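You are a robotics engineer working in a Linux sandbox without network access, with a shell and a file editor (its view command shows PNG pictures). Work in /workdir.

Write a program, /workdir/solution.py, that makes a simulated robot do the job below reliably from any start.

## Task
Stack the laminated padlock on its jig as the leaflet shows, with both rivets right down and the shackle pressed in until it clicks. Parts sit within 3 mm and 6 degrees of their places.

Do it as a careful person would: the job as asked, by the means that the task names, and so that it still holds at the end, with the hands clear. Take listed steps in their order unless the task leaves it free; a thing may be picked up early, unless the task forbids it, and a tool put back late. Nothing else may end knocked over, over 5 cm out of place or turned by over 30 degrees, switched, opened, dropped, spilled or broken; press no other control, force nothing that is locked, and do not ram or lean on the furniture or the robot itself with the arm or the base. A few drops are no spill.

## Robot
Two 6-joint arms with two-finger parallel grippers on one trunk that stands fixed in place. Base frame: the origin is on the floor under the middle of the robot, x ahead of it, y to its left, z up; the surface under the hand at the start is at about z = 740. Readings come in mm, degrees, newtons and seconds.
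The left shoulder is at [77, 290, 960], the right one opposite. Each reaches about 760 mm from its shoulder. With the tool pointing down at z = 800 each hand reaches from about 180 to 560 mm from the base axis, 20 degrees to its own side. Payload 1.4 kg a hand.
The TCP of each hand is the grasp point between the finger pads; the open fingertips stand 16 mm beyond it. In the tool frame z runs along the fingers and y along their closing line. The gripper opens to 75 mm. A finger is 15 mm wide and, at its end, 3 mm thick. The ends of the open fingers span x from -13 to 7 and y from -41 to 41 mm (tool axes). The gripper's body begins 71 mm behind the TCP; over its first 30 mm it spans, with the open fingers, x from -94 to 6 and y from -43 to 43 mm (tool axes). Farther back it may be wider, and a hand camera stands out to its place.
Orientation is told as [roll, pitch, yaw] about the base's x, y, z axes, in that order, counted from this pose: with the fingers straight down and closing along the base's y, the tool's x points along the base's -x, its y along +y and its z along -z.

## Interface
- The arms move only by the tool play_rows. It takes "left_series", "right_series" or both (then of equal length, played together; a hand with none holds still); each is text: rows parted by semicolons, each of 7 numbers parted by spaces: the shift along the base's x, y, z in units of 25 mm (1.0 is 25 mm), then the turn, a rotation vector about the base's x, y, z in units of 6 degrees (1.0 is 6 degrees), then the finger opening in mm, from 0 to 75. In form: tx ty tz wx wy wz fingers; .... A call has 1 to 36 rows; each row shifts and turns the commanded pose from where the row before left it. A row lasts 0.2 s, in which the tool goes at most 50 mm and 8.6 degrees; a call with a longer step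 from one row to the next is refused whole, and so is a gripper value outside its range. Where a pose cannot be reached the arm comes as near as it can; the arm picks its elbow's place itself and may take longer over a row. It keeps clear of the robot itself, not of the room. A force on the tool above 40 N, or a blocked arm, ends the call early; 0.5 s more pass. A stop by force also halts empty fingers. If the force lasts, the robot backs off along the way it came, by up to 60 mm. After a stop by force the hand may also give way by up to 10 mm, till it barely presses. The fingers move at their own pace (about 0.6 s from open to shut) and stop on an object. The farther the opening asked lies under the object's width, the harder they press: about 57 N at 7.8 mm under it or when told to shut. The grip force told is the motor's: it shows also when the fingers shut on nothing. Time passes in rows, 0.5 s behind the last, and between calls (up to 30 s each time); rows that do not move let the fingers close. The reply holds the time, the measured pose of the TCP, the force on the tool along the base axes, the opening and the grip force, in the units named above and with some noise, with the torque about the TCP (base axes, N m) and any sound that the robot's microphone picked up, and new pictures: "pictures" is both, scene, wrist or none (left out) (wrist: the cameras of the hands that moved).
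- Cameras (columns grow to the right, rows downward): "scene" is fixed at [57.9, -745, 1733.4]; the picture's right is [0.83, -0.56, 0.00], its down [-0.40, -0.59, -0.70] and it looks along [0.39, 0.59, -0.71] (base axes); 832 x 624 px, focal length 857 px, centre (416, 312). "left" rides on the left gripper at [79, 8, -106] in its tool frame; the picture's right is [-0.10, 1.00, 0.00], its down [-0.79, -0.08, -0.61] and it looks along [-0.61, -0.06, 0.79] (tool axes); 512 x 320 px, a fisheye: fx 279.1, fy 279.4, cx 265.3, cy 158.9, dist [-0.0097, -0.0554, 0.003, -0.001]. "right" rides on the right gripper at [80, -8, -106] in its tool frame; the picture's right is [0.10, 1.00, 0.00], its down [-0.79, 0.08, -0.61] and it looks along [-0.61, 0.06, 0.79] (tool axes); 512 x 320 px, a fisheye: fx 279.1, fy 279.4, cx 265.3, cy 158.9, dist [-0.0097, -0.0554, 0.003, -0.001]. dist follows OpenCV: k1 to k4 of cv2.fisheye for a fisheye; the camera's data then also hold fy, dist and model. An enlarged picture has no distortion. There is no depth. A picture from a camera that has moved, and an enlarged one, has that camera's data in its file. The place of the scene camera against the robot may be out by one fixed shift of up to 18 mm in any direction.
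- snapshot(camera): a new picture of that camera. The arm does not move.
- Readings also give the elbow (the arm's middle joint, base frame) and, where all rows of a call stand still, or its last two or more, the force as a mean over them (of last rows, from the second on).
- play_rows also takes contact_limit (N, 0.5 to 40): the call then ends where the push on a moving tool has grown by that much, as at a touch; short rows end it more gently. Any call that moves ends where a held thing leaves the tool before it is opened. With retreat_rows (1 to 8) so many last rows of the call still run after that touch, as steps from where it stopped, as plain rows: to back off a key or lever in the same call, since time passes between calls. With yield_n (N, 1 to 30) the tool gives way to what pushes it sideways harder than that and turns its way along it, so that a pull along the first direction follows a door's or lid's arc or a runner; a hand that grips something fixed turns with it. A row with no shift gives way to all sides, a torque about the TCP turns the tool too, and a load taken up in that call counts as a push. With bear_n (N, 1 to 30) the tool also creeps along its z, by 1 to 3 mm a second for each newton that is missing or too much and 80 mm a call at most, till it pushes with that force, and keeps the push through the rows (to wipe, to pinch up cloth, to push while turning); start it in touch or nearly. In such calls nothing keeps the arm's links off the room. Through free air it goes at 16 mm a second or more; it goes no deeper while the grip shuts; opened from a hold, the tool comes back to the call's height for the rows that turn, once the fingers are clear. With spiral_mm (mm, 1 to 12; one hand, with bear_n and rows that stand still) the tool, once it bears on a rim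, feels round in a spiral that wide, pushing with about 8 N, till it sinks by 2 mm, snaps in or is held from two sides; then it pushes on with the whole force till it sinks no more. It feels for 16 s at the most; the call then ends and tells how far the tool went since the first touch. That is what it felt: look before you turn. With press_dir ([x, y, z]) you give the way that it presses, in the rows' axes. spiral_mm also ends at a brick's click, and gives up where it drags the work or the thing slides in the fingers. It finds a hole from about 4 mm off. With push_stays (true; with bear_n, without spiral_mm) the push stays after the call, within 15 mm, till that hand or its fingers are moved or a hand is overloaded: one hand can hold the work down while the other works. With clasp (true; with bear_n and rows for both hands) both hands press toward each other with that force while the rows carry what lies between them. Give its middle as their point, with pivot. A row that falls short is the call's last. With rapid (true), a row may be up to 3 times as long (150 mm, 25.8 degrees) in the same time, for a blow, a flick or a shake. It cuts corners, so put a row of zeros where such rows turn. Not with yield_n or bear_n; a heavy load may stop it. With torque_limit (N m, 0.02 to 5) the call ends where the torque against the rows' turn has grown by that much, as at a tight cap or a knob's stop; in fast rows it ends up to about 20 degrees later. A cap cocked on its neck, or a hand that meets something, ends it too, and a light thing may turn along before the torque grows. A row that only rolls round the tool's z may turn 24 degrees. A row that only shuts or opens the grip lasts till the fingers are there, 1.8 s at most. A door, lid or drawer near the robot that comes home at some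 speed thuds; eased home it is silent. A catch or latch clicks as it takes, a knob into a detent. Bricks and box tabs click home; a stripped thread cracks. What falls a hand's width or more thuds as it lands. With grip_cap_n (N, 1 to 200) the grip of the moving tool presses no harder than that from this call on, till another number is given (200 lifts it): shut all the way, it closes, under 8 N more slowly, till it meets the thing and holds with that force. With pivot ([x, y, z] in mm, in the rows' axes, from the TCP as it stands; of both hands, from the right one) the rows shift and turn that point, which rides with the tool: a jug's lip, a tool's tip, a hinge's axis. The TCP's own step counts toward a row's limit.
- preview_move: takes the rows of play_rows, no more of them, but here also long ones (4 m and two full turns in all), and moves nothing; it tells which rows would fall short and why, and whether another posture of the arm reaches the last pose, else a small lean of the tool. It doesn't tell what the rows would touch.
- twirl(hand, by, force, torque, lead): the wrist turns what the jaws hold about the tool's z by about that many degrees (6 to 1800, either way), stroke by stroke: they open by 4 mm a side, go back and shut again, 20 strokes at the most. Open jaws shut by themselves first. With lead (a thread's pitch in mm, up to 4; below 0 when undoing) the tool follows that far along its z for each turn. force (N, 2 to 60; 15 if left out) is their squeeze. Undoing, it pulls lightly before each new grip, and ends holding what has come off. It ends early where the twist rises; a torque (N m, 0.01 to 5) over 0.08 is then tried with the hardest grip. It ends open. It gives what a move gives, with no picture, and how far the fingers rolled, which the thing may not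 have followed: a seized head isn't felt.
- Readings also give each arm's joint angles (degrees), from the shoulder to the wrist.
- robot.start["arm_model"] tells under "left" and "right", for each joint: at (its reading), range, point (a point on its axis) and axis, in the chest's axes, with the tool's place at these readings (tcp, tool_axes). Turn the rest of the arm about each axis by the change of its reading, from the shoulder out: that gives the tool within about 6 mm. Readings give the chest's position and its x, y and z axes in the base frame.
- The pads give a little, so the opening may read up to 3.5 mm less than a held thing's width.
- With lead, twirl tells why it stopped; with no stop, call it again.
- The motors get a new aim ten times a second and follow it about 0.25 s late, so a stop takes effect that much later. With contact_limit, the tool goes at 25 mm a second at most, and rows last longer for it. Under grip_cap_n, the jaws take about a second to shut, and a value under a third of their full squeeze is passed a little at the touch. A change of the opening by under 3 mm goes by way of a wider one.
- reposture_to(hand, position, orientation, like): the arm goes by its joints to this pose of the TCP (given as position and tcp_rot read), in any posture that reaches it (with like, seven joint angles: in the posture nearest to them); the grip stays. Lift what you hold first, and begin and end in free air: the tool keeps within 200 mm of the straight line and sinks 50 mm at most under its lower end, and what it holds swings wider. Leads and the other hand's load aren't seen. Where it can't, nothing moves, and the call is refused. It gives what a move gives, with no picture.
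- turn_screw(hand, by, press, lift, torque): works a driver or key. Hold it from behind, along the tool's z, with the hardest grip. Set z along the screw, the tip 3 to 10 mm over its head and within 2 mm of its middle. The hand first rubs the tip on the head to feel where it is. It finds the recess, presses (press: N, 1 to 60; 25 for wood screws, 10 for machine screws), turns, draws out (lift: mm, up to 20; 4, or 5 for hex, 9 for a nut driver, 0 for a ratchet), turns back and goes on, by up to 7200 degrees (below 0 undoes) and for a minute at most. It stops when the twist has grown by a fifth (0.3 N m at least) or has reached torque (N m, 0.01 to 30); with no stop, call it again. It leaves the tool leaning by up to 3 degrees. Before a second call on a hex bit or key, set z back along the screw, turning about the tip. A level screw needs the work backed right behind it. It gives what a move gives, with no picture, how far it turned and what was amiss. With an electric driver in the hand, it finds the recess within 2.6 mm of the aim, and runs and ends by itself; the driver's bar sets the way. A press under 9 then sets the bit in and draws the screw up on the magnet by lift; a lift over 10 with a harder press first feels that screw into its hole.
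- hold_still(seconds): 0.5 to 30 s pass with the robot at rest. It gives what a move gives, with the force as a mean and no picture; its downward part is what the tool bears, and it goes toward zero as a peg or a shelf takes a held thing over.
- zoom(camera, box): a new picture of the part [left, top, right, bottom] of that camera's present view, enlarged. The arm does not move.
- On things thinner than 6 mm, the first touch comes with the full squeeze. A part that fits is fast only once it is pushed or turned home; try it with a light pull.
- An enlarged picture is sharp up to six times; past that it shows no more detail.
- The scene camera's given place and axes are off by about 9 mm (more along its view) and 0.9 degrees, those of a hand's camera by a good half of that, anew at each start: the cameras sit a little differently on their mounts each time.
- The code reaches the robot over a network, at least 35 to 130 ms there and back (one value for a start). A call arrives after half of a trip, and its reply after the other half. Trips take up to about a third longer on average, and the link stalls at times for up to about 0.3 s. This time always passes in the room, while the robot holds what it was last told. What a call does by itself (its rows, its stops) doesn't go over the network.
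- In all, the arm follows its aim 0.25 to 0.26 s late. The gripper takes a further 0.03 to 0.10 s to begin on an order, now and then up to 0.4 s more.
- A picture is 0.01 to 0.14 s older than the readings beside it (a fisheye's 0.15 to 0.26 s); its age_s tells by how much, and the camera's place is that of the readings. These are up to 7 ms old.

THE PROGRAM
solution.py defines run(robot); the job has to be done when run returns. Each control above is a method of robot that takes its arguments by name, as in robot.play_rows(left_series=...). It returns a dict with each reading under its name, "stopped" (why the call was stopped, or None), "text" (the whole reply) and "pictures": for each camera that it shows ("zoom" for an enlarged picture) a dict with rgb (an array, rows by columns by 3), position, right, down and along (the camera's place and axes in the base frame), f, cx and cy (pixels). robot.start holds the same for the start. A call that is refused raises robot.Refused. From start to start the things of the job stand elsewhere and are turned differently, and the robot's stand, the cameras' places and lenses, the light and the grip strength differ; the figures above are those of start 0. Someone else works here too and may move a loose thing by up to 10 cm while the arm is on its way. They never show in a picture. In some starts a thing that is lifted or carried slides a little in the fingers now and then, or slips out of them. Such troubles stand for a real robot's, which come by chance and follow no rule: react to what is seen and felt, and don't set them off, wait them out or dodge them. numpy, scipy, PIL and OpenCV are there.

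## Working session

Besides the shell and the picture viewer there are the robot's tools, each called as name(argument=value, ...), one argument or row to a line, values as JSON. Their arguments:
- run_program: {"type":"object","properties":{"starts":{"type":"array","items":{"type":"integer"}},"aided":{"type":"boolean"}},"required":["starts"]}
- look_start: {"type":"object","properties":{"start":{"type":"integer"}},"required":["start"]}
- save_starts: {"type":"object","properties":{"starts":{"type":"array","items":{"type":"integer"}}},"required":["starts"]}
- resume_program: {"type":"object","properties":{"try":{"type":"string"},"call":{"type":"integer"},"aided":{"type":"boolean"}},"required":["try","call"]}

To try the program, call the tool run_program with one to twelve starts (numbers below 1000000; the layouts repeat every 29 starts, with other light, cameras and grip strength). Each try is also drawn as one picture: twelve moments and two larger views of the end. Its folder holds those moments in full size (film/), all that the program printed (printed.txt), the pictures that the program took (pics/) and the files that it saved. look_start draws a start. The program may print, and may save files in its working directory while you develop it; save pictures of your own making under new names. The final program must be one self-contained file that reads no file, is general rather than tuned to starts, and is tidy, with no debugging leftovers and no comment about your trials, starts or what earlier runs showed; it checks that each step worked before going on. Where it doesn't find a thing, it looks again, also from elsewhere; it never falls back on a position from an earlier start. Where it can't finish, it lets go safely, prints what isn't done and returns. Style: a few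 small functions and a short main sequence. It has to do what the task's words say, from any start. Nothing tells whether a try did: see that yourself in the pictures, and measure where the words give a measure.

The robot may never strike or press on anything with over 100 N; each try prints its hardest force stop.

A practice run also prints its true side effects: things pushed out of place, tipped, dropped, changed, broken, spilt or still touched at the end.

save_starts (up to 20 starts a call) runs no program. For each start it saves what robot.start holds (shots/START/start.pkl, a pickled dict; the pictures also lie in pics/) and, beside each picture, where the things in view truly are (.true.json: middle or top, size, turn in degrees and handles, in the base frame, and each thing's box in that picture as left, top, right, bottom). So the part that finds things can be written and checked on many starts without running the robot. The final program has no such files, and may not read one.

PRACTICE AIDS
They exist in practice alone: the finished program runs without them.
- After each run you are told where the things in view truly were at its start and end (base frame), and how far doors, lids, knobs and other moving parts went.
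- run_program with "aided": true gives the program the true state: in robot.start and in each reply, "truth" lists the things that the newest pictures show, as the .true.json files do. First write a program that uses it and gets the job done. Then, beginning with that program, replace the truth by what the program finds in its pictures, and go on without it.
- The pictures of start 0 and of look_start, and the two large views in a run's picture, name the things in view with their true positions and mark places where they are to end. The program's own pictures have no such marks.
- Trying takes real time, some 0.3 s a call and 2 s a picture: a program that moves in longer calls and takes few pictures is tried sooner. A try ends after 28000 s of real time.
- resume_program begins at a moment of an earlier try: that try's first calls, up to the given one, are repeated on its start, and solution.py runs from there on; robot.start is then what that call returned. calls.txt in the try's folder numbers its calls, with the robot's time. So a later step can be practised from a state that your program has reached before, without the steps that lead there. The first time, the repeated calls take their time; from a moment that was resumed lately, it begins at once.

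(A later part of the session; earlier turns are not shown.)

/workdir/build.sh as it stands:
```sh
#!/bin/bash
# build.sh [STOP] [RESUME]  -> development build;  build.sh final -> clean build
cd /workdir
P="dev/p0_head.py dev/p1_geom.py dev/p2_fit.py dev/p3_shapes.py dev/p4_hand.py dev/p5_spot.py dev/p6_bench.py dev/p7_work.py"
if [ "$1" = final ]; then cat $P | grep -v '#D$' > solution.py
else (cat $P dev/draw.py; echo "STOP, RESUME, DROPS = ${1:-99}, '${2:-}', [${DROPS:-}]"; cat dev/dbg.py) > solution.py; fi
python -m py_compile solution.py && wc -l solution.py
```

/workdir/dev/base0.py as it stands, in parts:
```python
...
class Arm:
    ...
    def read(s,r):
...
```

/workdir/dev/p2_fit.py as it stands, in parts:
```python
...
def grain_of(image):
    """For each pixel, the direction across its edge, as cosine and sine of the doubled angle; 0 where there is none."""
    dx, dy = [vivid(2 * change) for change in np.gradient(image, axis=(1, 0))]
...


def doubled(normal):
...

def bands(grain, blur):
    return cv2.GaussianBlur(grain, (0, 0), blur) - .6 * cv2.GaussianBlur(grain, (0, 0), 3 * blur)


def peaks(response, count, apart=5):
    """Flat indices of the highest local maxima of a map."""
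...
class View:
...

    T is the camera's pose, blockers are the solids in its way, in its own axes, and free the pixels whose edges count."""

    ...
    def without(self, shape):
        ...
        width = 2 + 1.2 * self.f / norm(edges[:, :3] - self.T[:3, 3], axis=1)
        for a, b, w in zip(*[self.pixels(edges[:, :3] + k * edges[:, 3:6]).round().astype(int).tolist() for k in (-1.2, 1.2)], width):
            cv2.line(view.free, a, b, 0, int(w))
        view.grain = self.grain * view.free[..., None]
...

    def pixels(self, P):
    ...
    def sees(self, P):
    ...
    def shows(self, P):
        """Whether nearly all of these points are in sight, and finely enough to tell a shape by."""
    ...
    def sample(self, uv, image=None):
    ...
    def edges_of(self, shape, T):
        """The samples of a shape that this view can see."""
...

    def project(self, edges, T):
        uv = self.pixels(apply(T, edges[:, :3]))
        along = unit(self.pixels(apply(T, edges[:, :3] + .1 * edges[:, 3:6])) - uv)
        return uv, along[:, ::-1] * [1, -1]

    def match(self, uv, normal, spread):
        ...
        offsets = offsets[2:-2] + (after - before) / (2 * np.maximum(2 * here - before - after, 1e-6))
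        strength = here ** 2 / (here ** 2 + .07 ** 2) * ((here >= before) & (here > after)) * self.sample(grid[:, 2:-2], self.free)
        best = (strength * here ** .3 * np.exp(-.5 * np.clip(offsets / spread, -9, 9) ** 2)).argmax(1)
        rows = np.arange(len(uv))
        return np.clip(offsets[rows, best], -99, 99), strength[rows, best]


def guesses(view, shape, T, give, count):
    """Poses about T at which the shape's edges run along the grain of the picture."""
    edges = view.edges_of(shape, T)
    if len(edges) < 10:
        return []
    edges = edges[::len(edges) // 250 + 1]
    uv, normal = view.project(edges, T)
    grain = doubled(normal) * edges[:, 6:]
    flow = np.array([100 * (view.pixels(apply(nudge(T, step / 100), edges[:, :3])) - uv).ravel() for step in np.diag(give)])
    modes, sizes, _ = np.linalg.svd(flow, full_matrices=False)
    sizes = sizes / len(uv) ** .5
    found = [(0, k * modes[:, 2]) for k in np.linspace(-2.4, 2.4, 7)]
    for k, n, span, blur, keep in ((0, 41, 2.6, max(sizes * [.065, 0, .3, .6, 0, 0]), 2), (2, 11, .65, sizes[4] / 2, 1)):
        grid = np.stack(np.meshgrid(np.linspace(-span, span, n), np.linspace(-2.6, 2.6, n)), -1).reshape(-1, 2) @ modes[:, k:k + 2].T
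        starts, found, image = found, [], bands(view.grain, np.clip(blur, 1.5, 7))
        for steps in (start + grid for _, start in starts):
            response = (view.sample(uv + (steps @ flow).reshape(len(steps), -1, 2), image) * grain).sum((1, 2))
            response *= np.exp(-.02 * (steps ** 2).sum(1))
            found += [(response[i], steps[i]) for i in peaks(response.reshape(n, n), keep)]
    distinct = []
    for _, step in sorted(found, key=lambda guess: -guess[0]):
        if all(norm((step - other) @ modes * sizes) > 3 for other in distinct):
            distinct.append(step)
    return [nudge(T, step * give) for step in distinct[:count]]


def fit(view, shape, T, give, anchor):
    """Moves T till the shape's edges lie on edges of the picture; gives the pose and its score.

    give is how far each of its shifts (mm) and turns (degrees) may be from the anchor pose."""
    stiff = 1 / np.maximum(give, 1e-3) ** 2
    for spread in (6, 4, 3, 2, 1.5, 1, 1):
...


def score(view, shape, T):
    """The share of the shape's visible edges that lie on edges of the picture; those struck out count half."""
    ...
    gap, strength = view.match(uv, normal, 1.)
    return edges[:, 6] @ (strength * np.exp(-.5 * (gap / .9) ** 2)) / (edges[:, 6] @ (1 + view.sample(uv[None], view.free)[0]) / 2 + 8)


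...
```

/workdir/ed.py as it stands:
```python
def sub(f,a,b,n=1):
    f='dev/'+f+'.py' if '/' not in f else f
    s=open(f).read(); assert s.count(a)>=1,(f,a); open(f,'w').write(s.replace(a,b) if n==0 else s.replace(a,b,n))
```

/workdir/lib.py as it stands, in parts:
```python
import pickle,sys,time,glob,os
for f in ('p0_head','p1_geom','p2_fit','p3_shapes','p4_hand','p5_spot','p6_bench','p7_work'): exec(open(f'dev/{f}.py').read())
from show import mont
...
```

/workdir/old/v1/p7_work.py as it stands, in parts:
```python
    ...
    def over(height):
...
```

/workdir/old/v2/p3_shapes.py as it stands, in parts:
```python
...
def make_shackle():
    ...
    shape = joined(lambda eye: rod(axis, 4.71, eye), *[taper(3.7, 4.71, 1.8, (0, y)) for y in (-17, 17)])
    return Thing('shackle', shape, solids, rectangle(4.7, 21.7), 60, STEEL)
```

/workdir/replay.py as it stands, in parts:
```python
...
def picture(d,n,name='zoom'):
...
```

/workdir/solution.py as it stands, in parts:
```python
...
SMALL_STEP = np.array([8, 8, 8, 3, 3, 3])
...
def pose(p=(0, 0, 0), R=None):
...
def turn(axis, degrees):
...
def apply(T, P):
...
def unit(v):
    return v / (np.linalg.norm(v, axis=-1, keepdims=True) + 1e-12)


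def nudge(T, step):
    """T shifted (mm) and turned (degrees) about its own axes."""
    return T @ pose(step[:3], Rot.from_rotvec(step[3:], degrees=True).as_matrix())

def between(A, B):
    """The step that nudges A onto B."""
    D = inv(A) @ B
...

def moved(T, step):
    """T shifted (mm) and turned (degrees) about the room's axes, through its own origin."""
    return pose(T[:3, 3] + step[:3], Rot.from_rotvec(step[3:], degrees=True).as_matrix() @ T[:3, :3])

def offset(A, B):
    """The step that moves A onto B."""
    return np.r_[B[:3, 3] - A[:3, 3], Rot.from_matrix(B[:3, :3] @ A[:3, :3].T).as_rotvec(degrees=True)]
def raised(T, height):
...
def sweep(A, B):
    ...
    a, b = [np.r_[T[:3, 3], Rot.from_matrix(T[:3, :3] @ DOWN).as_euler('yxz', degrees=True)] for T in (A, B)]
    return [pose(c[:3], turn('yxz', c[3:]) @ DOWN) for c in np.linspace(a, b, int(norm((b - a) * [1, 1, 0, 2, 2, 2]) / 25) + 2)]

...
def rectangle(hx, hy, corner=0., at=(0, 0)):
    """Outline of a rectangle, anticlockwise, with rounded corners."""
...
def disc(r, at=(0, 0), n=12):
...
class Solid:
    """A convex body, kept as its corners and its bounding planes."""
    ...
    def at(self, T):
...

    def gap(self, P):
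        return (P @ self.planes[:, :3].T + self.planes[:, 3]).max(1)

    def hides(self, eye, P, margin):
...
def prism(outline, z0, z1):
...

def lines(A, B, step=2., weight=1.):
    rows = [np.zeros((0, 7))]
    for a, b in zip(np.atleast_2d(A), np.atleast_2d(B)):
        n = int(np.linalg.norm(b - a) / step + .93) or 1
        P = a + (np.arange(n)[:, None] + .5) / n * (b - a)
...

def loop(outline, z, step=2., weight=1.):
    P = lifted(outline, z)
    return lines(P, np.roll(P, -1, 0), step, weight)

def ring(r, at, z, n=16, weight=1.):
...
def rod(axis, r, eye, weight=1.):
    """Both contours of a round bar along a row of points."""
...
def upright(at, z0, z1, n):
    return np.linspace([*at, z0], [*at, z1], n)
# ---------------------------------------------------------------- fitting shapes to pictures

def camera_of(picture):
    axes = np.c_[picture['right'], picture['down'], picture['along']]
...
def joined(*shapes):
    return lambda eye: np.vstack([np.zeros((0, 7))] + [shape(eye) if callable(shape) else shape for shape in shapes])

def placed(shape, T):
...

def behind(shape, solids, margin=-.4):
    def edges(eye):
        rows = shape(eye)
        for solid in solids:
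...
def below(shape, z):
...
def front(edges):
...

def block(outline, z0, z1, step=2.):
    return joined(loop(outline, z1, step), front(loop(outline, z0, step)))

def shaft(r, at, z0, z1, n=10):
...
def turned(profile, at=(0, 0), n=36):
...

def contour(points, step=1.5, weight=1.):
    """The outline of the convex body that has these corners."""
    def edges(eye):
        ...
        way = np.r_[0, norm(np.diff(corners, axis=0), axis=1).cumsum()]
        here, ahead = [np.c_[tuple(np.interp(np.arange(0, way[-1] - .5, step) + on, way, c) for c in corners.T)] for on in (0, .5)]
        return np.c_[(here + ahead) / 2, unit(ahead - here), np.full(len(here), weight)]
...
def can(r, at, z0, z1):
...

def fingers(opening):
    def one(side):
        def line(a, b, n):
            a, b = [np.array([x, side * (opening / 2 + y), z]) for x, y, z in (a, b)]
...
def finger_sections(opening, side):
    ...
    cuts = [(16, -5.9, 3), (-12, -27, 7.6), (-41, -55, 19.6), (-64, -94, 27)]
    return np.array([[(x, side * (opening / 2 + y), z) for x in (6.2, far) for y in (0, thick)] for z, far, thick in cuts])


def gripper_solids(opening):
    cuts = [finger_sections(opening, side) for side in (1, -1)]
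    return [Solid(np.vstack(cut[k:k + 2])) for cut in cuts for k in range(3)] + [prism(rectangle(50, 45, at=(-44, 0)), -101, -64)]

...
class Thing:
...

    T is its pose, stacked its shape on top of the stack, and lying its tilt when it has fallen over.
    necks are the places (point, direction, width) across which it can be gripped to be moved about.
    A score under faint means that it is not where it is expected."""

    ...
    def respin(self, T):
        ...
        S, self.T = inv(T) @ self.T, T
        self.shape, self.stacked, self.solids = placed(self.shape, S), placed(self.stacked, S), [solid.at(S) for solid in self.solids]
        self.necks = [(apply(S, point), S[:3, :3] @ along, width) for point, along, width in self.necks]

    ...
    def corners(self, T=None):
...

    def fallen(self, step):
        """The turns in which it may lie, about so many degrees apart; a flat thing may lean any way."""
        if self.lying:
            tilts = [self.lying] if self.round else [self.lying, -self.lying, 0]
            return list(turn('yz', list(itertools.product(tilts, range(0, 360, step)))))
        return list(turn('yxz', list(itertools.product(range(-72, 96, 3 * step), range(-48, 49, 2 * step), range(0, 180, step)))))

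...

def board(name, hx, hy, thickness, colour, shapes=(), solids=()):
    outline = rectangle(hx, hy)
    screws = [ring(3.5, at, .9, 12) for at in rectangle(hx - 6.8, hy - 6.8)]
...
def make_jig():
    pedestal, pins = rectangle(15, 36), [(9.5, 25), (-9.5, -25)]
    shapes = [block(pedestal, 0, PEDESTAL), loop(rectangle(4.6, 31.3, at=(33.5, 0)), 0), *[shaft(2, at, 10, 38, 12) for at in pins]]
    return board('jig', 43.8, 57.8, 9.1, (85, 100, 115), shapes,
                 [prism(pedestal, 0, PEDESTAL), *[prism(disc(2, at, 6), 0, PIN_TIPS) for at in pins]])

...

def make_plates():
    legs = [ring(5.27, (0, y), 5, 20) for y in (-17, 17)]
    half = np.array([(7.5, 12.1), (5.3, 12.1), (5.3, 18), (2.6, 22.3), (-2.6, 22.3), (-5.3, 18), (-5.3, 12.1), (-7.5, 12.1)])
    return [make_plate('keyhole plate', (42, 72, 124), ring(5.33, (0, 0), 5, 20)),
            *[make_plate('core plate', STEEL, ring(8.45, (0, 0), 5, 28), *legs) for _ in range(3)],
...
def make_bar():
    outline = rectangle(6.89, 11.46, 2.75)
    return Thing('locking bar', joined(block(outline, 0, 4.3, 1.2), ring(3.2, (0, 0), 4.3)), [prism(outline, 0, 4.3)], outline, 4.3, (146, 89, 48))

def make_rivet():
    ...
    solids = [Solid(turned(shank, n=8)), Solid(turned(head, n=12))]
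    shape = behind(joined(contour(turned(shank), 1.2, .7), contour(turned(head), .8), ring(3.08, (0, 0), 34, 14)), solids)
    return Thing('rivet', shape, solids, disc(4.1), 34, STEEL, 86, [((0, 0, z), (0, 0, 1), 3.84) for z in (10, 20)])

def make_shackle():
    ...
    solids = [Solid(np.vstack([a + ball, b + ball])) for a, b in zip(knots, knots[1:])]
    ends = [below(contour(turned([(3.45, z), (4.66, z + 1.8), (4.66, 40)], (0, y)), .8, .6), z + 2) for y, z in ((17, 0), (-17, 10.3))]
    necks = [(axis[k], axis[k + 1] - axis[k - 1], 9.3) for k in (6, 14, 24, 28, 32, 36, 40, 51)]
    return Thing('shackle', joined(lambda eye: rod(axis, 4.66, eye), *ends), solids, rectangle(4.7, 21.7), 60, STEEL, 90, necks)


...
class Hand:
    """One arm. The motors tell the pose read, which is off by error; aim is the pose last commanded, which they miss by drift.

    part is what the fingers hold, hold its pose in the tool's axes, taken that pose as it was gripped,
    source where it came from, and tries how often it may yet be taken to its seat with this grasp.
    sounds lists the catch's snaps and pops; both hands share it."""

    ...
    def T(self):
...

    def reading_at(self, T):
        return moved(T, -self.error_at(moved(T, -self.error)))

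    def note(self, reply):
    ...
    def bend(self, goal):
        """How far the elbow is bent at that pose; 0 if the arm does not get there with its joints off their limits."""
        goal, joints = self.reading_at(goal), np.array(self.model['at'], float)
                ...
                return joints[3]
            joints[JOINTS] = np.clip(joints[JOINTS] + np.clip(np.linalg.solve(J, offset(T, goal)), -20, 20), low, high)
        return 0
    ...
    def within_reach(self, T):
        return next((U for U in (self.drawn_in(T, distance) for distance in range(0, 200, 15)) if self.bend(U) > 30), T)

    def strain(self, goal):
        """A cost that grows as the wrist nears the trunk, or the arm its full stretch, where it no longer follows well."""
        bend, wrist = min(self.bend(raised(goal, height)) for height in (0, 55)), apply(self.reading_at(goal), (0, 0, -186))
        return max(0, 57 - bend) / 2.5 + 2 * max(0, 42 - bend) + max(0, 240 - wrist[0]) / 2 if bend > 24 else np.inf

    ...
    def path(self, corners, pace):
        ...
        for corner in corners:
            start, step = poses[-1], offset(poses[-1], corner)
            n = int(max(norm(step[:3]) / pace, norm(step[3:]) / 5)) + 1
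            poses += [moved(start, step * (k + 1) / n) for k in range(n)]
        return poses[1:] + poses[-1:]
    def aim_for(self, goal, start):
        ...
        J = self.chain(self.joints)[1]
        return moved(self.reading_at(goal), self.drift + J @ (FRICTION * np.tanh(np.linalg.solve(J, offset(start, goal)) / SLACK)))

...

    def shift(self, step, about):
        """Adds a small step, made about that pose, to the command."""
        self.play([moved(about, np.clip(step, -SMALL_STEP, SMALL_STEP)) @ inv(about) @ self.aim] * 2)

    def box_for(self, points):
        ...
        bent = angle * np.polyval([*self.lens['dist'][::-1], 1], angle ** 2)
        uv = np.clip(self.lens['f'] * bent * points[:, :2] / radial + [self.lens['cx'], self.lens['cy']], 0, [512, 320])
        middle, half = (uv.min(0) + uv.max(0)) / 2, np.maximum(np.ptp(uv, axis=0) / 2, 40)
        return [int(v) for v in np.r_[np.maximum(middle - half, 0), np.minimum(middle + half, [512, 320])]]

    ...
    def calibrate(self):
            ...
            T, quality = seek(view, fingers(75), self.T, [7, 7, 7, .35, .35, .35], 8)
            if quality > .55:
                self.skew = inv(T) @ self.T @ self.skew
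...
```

```bash
cd /workdir && cat > dev/p0_head.py <<'EOF'
"""Stacks the laminated padlock on its jig, as the leaflet shows.

The arms' readings are too coarse for this, so the hand cameras steer: shapes of the boards and parts are fitted to
the edges in enlarged pictures, which tells both where the parts are and how far the readings are off.
Each part is picked up, lined up over its seat, fed in, let go and checked from above.

Lengths are in mm and angles in degrees. A pose is a 4 x 4 matrix, and a move is a shift and a rotation vector.
"""
import copy
import itertools
import re

import cv2
import numpy as np
from numpy.linalg import inv, norm
from scipy.spatial import ConvexHull
from scipy.spatial.transform import Rotation as Rot

# The kit.
TABLE = 741.5                                       # the level that the boards define; the hands are set by it
PEDESTAL, PIN_TIPS = 6.2, 41.2                      # heights over the jig's board
RISER = 10.                                         # height of the plates over their tray
RIVET_STANDS = [(-50, -48), (-2, -48)]              # places on the parts tray
SHACKLE_STAND = (36.4, 24.2)
STEEL = (129, 129, 127)                             # its colour

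# Fitting.
CERTAIN, SURE, FOUND, FAIR = .63, .55, .47, .42     # grades of a score
LEVEL = [3, 3, .1, 0, 0, 6]                         # the give of a loose part that lies flat
ANY_WAY = [4, 4, 4, 10, 10, 10]                     # and of one that may lean

# The arms.
DOWN = np.diag([-1., 1, -1])                        # the tool's axes with the fingers straight down
JOINTS = [0, 1, 3, 4, 5, 6]                         # which of the seven joint readings move
ROW_UNITS = np.array([25., 25, 25, 6, 6, 6])        # the units of a row
FRICTION = np.array([.06, .5, .26, .24, .18, .12])  # how far each joint stops short of its command
SLACK = np.array([.1, .15, .25, .25, .2, .1])       # the turn of each joint over which its friction builds up
STICKY = np.array([1, 6, 3, .3, .2, .03])           # the cost of using each joint for a fine correction
WEIGHTS = np.array([1, 1, .4, .4, .3, .5])          # how much a miss counts along and about each axis
DRIFT = np.array([10, 10, 12, 2, 2, 2])             # the most that a command makes up for sag
SMALL_MOVE = np.array([8, 8, 8, 3, 3, 3])           # the longest correction near a seat


class Trouble(Exception):
    """Something that keeps a step from going on, but may be put right."""


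class Failure(Exception):
    """Something that ends the job."""


def require(condition, trouble):
    if not condition:
        raise Trouble(trouble)
EOF
cat > /tmp/e.py <<'EOF'
from ed import sub
import re
# ---- geometry
g='p1_geom'
sub(g,'''def nudge(T, step):
    """T shifted (mm) and turned (degrees) about its own axes."""
    return T @ pose(step[:3], Rot.from_rotvec(step[3:], degrees=True).as_matrix())''','''def nudge(T, move):
    """T shifted and turned about its own axes."""
    return T @ pose(move[:3], Rot.from_rotvec(move[3:], degrees=True).as_matrix())''')
sub(g,'The step that nudges','The move that nudges')
sub(g,'''def moved(T, step):
    """T shifted (mm) and turned (degrees) about the room's axes, through its own origin."""
    return pose(T[:3, 3] + step[:3], Rot.from_rotvec(step[3:], degrees=True).as_matrix() @ T[:3, :3])''','''def moved(T, move):
    """T shifted and turned about the room's axes, through its own origin."""
    return pose(T[:3, 3] + move[:3], Rot.from_rotvec(move[3:], degrees=True).as_matrix() @ T[:3, :3])''')
sub(g,'The step that moves A onto B.',"The move, in the room's axes, that takes A onto B.")
sub(g,'''    return [pose(c[:3], turn('yxz', c[3:]) @ DOWN) for c in np.linspace(a, b, int(norm((b - a) * [1, 1, 0, 2, 2, 2]) / 25) + 2)]''',
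'''    count = int(norm((b - a) * [1, 1, 0, 2, 2, 2]) / 25) + 2
    return [pose(c[:3], turn('yxz', c[3:]) @ DOWN) for c in np.linspace(a, b, count)]''')
sub(g,'np.linalg.norm','norm',0)
sub(g,'''    def gap(self, P):
''','''    def gap(self, P):
        """About how far each point lies outside the body; below 0 inside."""
''')
sub(g,'''def lines(A, B, step=2., weight=1.):''','''def lines(A, B, pitch=2., weight=1.):''')
sub(g,'norm(b - a) / step + .93','norm(b - a) / pitch + .93')
sub(g,'def loop(outline, z, step=2., weight=1.):','def loop(outline, z, pitch=2., weight=1.):')
sub(g,'np.roll(P, -1, 0), step, weight)','np.roll(P, -1, 0), pitch, weight)')
sub(g,'''    return np.linspace([*at, z0], [*at, z1], n)
''','''    return np.linspace([*at, z0], [*at, z1], n)


''')
# ---- fitting
f='p2_fit'
sub(f,'''"""For each pixel, the direction across its edge, as cosine and sine of the doubled angle; 0 where there is none."""''',
 '''"""For each pixel, the direction across its edge, as cosine and sine of the doubled angle; 0 if it has none."""''')
sub(f,'''def bands(grain, blur):
''','''def bands(grain, blur):
    """The grain, blurred, less that of its surroundings."""
''')
sub(f,'''    T is the camera's pose, blockers are the solids in its way, in its own axes, and free the pixels whose edges count."""''',
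'''    T         the camera's pose
    blockers  the solids in its way, in its own axes, each with a margin
    free      1 at the pixels whose edges count
    """''')
sub(f,'''        for a, b, w in zip(*[self.pixels(edges[:, :3] + k * edges[:, 3:6]).round().astype(int).tolist() for k in (-1.2, 1.2)], width):
''','''        ends = [self.pixels(edges[:, :3] + k * edges[:, 3:6]).round().astype(int).tolist() for k in (-1.2, 1.2)]
        for a, b, w in zip(*ends, width):
''')
sub(f,'''    def project(self, edges, T):
''','''    def project(self, edges, T):
        """The pixels of these samples, and the edges' normals there."""
''')
sub(f,'''        strength = here ** 2 / (here ** 2 + .07 ** 2) * ((here >= before) & (here > after)) * self.sample(grid[:, 2:-2], self.free)
        best = (strength * here ** .3 * np.exp(-.5 * np.clip(offsets / spread, -9, 9) ** 2)).argmax(1)
        rows = np.arange(len(uv))
        return np.clip(offsets[rows, best], -99, 99), strength[rows, best]''','''        crest = (here >= before) & (here > after)
        strength = here ** 2 / (here ** 2 + .07 ** 2) * crest * self.sample(grid[:, 2:-2], self.free)
        likeliest = (strength * here ** .3 * np.exp(-.5 * np.clip(offsets / spread, -9, 9) ** 2)).argmax(1)
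        rows = np.arange(len(uv))
        return np.clip(offsets[rows, likeliest], -99, 99), strength[rows, likeliest]''')
s=open('dev/p2_fit.py').read()
a=s.index('def guesses('); b=s.index('def fit(')
s=s[:a]+'''def guesses(view, shape, T, give, count):
    """Poses about T at which the shape's edges run along the grain of the picture.

    The two ways of moving that show most in the picture are searched first, then the next two."""
    edges = view.edges_of(shape, T)
    if len(edges) < 10:
        return []
    edges = edges[::len(edges) // 250 + 1]
    uv, normal = view.project(edges, T)
    grain = doubled(normal) * edges[:, 6:]
    flow = np.array([100 * (view.pixels(apply(nudge(T, move / 100), edges[:, :3])) - uv).ravel()
                     for move in np.diag(give)])
    modes, sizes, _ = np.linalg.svd(flow, full_matrices=False)
    sizes = sizes / len(uv) ** .5
    found = [(0, k * modes[:, 2]) for k in np.linspace(-2.4, 2.4, 7)]
    rounds = (0, 41, 2.6, max(sizes * [.065, 0, .3, .6, 0, 0]), 2), (2, 11, .65, sizes[4] / 2, 1)
    for k, n, span, blur, keep in rounds:
        grid = np.stack(np.meshgrid(np.linspace(-span, span, n), np.linspace(-2.6, 2.6, n)), -1).reshape(-1, 2)
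        starts, found, image = found, [], bands(view.grain, np.clip(blur, 1.5, 7))
        for moves in (start + grid @ modes[:, k:k + 2].T for _, start in starts):
            response = (view.sample(uv + (moves @ flow).reshape(len(moves), -1, 2), image) * grain).sum((1, 2))
            response *= np.exp(-.02 * (moves ** 2).sum(1))
            found += [(response[i], moves[i]) for i in peaks(response.reshape(n, n), keep)]
    distinct = []
    for _, move in sorted(found, key=lambda guess: -guess[0]):
        if all(norm((move - other) @ modes * sizes) > 3 for other in distinct):
            distinct.append(move)
    return [nudge(T, move * give) for move in distinct[:count]]


'''+s[b:]
a=s.index('def fit('); b=s.index('def score(')
s=s[:a]+re.sub(r'\bstep\b','move',s[a:b]).replace('its shifts (mm) and turns (degrees) may','its shifts and turns may')+s[b:]
open('dev/p2_fit.py','w').write(s)
sub(f,'''    return edges[:, 6] @ (strength * np.exp(-.5 * (gap / .9) ** 2)) / (edges[:, 6] @ (1 + view.sample(uv[None], view.free)[0]) / 2 + 8)''',
'''    total = edges[:, 6] @ (1 + view.sample(uv[None], view.free)[0]) / 2 + 8
    return edges[:, 6] @ (strength * np.exp(-.5 * (gap / .9) ** 2)) / total''')
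# ---- shapes
h='p3_shapes'
sub(h,'''    return lambda eye: np.vstack([np.zeros((0, 7))] + [shape(eye) if callable(shape) else shape for shape in shapes])''',
'''    """One shape made of these shapes and fixed samples."""
    return lambda eye: np.vstack([np.zeros((0, 7))] + [shape(eye) if callable(shape) else shape for shape in shapes])''')
sub(h,'''def behind(shape, solids, margin=-.4):
''','''def behind(shape, solids, margin=-.4):
    """The shape without what the solids hide of it."""
''')
sub(h,'''def block(outline, z0, z1, step=2.):
    return joined(loop(outline, z1, step), front(loop(outline, z0, step)))''','''def block(outline, z0, z1, pitch=2.):
    return joined(loop(outline, z1, pitch), front(loop(outline, z0, pitch)))''')
sub(h,'def contour(points, step=1.5, weight=1.):','def contour(points, pitch=1.5, weight=1.):')
sub(h,'''        here, ahead = [np.c_[tuple(np.interp(np.arange(0, way[-1] - .5, step) + on, way, c) for c in corners.T)] for on in (0, .5)]''',
'''        marks = np.arange(0, way[-1] - .5, pitch)
        here, ahead = [np.c_[tuple(np.interp(marks + on, way, c) for c in corners.T)] for on in (0, .5)]''')
sub(h,'''def fingers(opening):
''','''def fingers(opening):
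    """The edges of both fingers that the hand's camera sees."""
''')
sub(h,'''    return np.array([[(x, side * (opening / 2 + y), z) for x in (6.2, far) for y in (0, thick)] for z, far, thick in cuts])''',
'''    return np.array([[(x, side * (opening / 2 + y), z) for x in (6.2, far) for y in (0, thick)]
                     for z, far, thick in cuts])''')
sub(h,'''    return [Solid(np.vstack(cut[k:k + 2])) for cut in cuts for k in range(3)] + [prism(rectangle(50, 45, at=(-44, 0)), -101, -64)]''',
'''    body = prism(rectangle(50, 45, at=(-44, 0)), -101, -64)
    return [Solid(np.vstack(cut[k:k + 2])) for cut in cuts for k in range(3)] + [body]''')
sub(h,'''    T is its pose, stacked its shape on top of the stack, and lying its tilt when it has fallen over.
    necks are the places (point, direction, width) across which it can be gripped to be moved about.
    A score under faint means that it is not where it is expected."""''','''    T        its pose, once it is found
    stacked  its shape on top of the stack
    lying    its tilt when it has fallen over; 0 for a flat thing
    necks    the places (point, direction, width) across which it can be gripped to be moved about
    faint    the score under which it is not where it is expected
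    """''')
sub(h,'''        self.shape, self.stacked, self.solids = placed(self.shape, S), placed(self.stacked, S), [solid.at(S) for solid in self.solids]
''','''        self.shape, self.stacked = placed(self.shape, S), placed(self.stacked, S)
        self.solids = [solid.at(S) for solid in self.solids]
''')
sub(h,'''    def fallen(self, step):
        """The turns in which it may lie, about so many degrees apart; a flat thing may lean any way."""''','''    def fallen(self, apart):
        """The turns in which it may come to rest, about so many degrees apart; a flat thing may lean any way."""''')
sub(h,'''range(0, 360, step)))))
        return list(turn('yxz', list(itertools.product(range(-72, 96, 3 * step), range(-48, 49, 2 * step), range(0, 180, step)))))''',
'''range(0, 360, apart)))))
        angles = itertools.product(range(-72, 96, 3 * apart), range(-48, 49, 2 * apart), range(0, 180, apart))
        return list(turn('yxz', list(angles)))''')
sub(h,'''def board(name, hx, hy, thickness, colour, shapes=(), solids=()):
''','''def make_board(name, hx, hy, thickness, colour, shapes, solids):
    """A board that is screwed to the table, its origin in its top face, with what stands on it."""
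''')
sub(h,'return board(','return make_board(',0)
sub(h,'''    shapes = [block(pedestal, 0, PEDESTAL), loop(rectangle(4.6, 31.3, at=(33.5, 0)), 0), *[shaft(2, at, 10, 38, 12) for at in pins]]
    return make_board('jig', 43.8, 57.8, 9.1, (85, 100, 115), shapes,
                 [prism(pedestal, 0, PEDESTAL), *[prism(disc(2, at, 6), 0, PIN_TIPS) for at in pins]])''','''    label = loop(rectangle(4.6, 31.3, at=(33.5, 0)), 0)
    shapes = [block(pedestal, 0, PEDESTAL), label, *[shaft(2, at, 10, 38, 12) for at in pins]]
    solids = [prism(pedestal, 0, PEDESTAL), *[prism(disc(2, at, 6), 0, PIN_TIPS) for at in pins]]
    return make_board('jig', 43.8, 57.8, 9.1, (85, 100, 115), shapes, solids)''')
sub(h,'''    return make_board('parts tray', 80, 75, 6.5, (142, 111, 80), [block(*b) for b in blocks] + [can(6.24, at, 0, 14.3) for at in RIVET_STANDS],
                 [prism(*b) for b in blocks] + [prism(disc(6.24, at), 0, 14.3) for at in RIVET_STANDS])''','''    shapes = [block(*b) for b in blocks] + [can(6.24, at, 0, 14.3) for at in RIVET_STANDS]
    solids = [prism(*b) for b in blocks] + [prism(disc(6.24, at), 0, 14.3) for at in RIVET_STANDS]
    return make_board('parts tray', 80, 75, 6.5, (142, 111, 80), shapes, solids)''')
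sub(h,'''def make_plates():
''','''def make_plates():
    """The plates, from the bottom of the stack up."""
''')
sub(h,'''    half = np.array([(7.5, 12.1), (5.3, 12.1), (5.3, 18), (2.6, 22.3), (-2.6, 22.3), (-5.3, 18), (-5.3, 12.1), (-7.5, 12.1)])
''','''    quarter = np.array([(7.5, 12.1), (5.3, 12.1), (5.3, 18), (2.6, 22.3)])
    half = np.vstack([quarter, quarter[::-1] * [-1, 1]])
''')
sub(h,'''    return Thing('locking bar', joined(block(outline, 0, 4.3, 1.2), ring(3.2, (0, 0), 4.3)), [prism(outline, 0, 4.3)], outline, 4.3, (146, 89, 48))''',
'''    shape = joined(block(outline, 0, 4.3, 1.2), ring(3.2, (0, 0), 4.3))
    return Thing('locking bar', shape, [prism(outline, 0, 4.3)], outline, 4.3, (146, 89, 48))''')
sub(h,'''    shape = behind(joined(contour(turned(shank), 1.2, .7), contour(turned(head), .8), ring(3.08, (0, 0), 34, 14)), solids)
    return Thing('rivet', shape, solids, disc(4.1), 34, STEEL, 86, [((0, 0, z), (0, 0, 1), 3.84) for z in (10, 20)])''',
'''    shape = joined(contour(turned(shank), 1.2, .7), contour(turned(head), .8), ring(3.08, (0, 0), 34, 14))
    necks = [((0, 0, z), (0, 0, 1), 3.84) for z in (10, 20)]
    return Thing('rivet', behind(shape, solids), solids, disc(4.1), 34, STEEL, 86, necks)''')
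sub(h,'''    ends = [below(contour(turned([(3.45, z), (4.66, z + 1.8), (4.66, 40)], (0, y)), .8, .6), z + 2) for y, z in ((17, 0), (-17, 10.3))]
''','''    ends = [below(contour(turned([(3.45, z), (4.66, z + 1.8), (4.66, 40)], (0, y)), .8, .6), z + 2)
            for y, z in ((17, 0), (-17, 10.3))]
    shape = joined(lambda eye: rod(axis, 4.66, eye), *ends)
''')
sub(h,"Thing('shackle', joined(lambda eye: rod(axis, 4.66, eye), *ends), solids","Thing('shackle', shape, solids")
# ---- hand
k='p4_hand'
sub(k,'''    """One arm. The motors tell the pose read, which is off by error; aim is the pose last commanded, which they miss by drift.

    part is what the fingers hold, hold its pose in the tool's axes, taken that pose as it was gripped,
    source where it came from, and tries how often it may yet be taken to its seat with this grasp.
    sounds lists the catch's snaps and pops; both hands share it."""''','''    """One arm with its gripper and camera.

    read, error  the tool's pose as the motors tell it, and how far that is off; together they give T
    aim, drift   the pose last commanded, and what commands add to make up for sag
    part         what the fingers hold; it came from source
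    hold, taken  its pose in the tool's axes, now and as it was gripped
    tries        how often it may yet be taken to its seat with this grasp
    sounds       the catch's snaps and pops so far; both hands share the list
    """''')
sub(k,'''    def reading_at(self, T):
''','''    def reading_at(self, T):
        """What the motors read with the tool at T."""
''')
sub(k,'''"""How far the elbow is bent at that pose; 0 if the arm does not get there with its joints off their limits."""''','''"""How far the elbow is bent at that pose; 0 if the arm does not get there clear of its joints' limits."""''')
sub(k,'''            joints[JOINTS] = np.clip(joints[JOINTS] + np.clip(np.linalg.solve(J, offset(T, goal)), -20, 20), low, high)''',
'''            change = np.clip(np.linalg.solve(J, offset(T, goal)), -20, 20)
            joints[JOINTS] = np.clip(joints[JOINTS] + change, low, high)''')
sub(k,'''        return next((U for U in (self.drawn_in(T, distance) for distance in range(0, 200, 15)) if self.bend(U) > 30), T)''',
'''        nearer = (self.drawn_in(T, distance) for distance in range(0, 200, 15))
        return next((U for U in nearer if self.bend(U) > 30), T)''')
sub(k,'''        """A cost that grows as the wrist nears the trunk, or the arm its full stretch, where it no longer follows well."""
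        bend, wrist = min(self.bend(raised(goal, height)) for height in (0, 55)), apply(self.reading_at(goal), (0, 0, -186))
        return max(0, 57 - bend) / 2.5 + 2 * max(0, 42 - bend) + max(0, 240 - wrist[0]) / 2 if bend > 24 else np.inf''',
'''        """A cost that grows as the wrist nears the trunk, or the arm its full stretch, where it follows badly."""
        bend = min(self.bend(raised(goal, height)) for height in (0, 55))
        wrist = apply(self.reading_at(goal), (0, 0, -186))
        return max(0, 57 - bend) / 2.5 + 2 * max(0, 42 - bend) + max(0, 240 - wrist[0]) / 2 if bend > 24 else np.inf''')
sub(k,'''            start, step = poses[-1], offset(poses[-1], corner)
            n = int(max(norm(step[:3]) / pace, norm(step[3:]) / 5)) + 1
            poses += [moved(start, step * (k + 1) / n) for k in range(n)]''','''            start, move = poses[-1], offset(poses[-1], corner)
            n = int(max(norm(move[:3]) / pace, norm(move[3:]) / 5)) + 1
            poses += [moved(start, move * (k + 1) / n) for k in range(n)]''')
sub(k,'''        return moved(self.reading_at(goal), self.drift + J @ (FRICTION * np.tanh(np.linalg.solve(J, offset(start, goal)) / SLACK)))''',
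'''        beyond = FRICTION * np.tanh(np.linalg.solve(J, offset(start, goal)) / SLACK)
        return moved(self.reading_at(goal), self.drift + J @ beyond)''')
sub(k,'''    def shift(self, step, about):
        """Adds a small step, made about that pose, to the command."""
        self.play([moved(about, np.clip(step, -SMALL_STEP, SMALL_STEP)) @ inv(about) @ self.aim] * 2)''','''    def shift(self, move, about):
        """Adds a small move, made about that pose, to the command."""
        self.play([moved(about, np.clip(move, -SMALL_MOVE, SMALL_MOVE)) @ inv(about) @ self.aim] * 2)''')
sub(k,'''        uv = np.clip(self.lens['f'] * bent * points[:, :2] / radial + [self.lens['cx'], self.lens['cy']], 0, [512, 320])
''','''        size = np.shape(self.lens['rgb'])[1::-1]
        uv = np.clip(self.lens['f'] * bent * points[:, :2] / radial + [self.lens['cx'], self.lens['cy']], 0, size)
''')
sub(k,'np.minimum(middle + half, [512, 320])','np.minimum(middle + half, size)')
sub(k,'if quality > .55:','if quality > SURE:')
EOF
PYTHONPATH=. python /tmp/e.py && ./build.sh final && awk 'length($0)>120{print NR": "$0}' solution.py | head -3; cat replay.py; sed -n 1,60p lib.py
```

```text
1421 solution.py
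854:     """The peaks of the maps, one for each turn, and the poses there; anchor is the thing's point that lies on the plan."""
857:     return [(pose(plan.reshape(-1, 3)[k], turns[which.flat[k]]) @ pose(-np.array(anchor)), response.flat[k]) for k in found]
873:         inside, outside = [sum(padded[pad + y:, pad + x:][:n, :n] for x, y, _ in shift) / len(shift) for shift in shifts]
import sys,os,json,pickle,glob,cv2,numpy as np
def picture(d,n,name='zoom'):
    j=json.load(open(f'{d}/pics/{n:03d}_{name}.json')); j['rgb']=cv2.imread(f'{d}/pics/{n:03d}_{name}.png')[...,::-1].copy(); return j
class Fake:
    class Refused(Exception): pass
    def __init__(s,d,n=0):
        s.d=d; s.R,st=pickle.load(open(d+'/record.pkl','rb')); s.start=dict(st); s.n=n
        s.idx=dict(zip([i for i,r in enumerate(s.R,1) if r[0]=='zoom'],sorted(int(os.path.basename(f).split('_')[0]) for f in glob.glob(d+'/pics/*_zoom.png'))))
        s.start['pictures']={c:picture(d,0,c) for c in ('left','right','scene')}
    def __getattr__(s,name):
        def call(**k):
            nm,_,r=s.R[s.n]; s.n+=1; assert nm==name,(s.n,nm,name); r=dict(r)
            if name=='zoom': r['pictures']={'zoom':picture(s.d,s.idx[s.n])}
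            return r
        return call
if __name__=='__main__':
    d=os.path.abspath(sys.argv[1]); G={}; src=open('old/sol018.py').read(); os.makedirs('/tmp/rp'+d[-1],exist_ok=True); os.chdir('/tmp/rp'+d[-1]); exec(src,G)
    W=[]; B=G['Bench']; real=B.watch
    def watch(b,hand,part,goal,guide=None):
        W.append(dict(n=G['STATE']['calls'],state=G['copy'].deepcopy(G['snapshot_state'](b)),side=hand.side,part=b.things.index(part),goal=goal,guide=guide and b.things.index(guide)))
        return real(b,hand,part,goal,guide)
    B.watch=watch; G['show']=lambda *a:None
    f=Fake(d); G['run'](f); pickle.dump(W,open(d+'/watch.pkl','wb')); print(d,len(W),f.n,len(f.R))
import pickle,sys,time,glob,os
for f in ('p0_head','p1_geom','p2_fit','p3_shapes','p4_hand','p5_spot','p6_bench','p7_work'): exec(open(f'dev/{f}.py').read())
from show import mont
from replay import Fake,picture
np.set_printoptions(precision=2,suppress=True,linewidth=200)
exec(open('dev/draw.py').read())
LOG=[False]; DRAWN=[]; SHOWN=[]
def log(*a):
    if LOG[0]: print(*a)
def show(view,items,title,*more):
    log('PIC',title,*more); SHOWN.append((view,list(items),title)); del SHOWN[:-30]
def truth(*a): return ''
def sound(r): return ''
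FAKES={}
def restore(run,w):
    d=f'runs/{run}'
    if d not in FAKES: f=Fake(d); FAKES[d]=(f,Bench(f))
    f,b=FAKES[d]; f.n=w['n']; s=copy.deepcopy(w['state']); b.stack=[b.things[i] for i in s["stack"]]
    for t,T in zip(b.things,s['things']): t.T=T
    for h,dd in zip((b.left,b.right),s['hands']):
        h.__dict__.update(dd); h.__dict__.setdefault("drift",np.zeros(6)); h.part=None if dd['part'] is None else b.things[dd['part']]
    return b,getattr(b,w['side']),b.things[w['part']],f
def watches(run):
    return pickle.load(open(f'runs/{run}/watch.pkl','rb'))
def true_things(f):
    tr=f.R[f.n-1][2].get('truth') or []
    return tr['things'] if isinstance(tr,dict) else tr
def sabotage(*a): pass
def view_at(f,n,T):
    v=View(picture(f.d,f.idx[n+1])); v.T=T; return v
```

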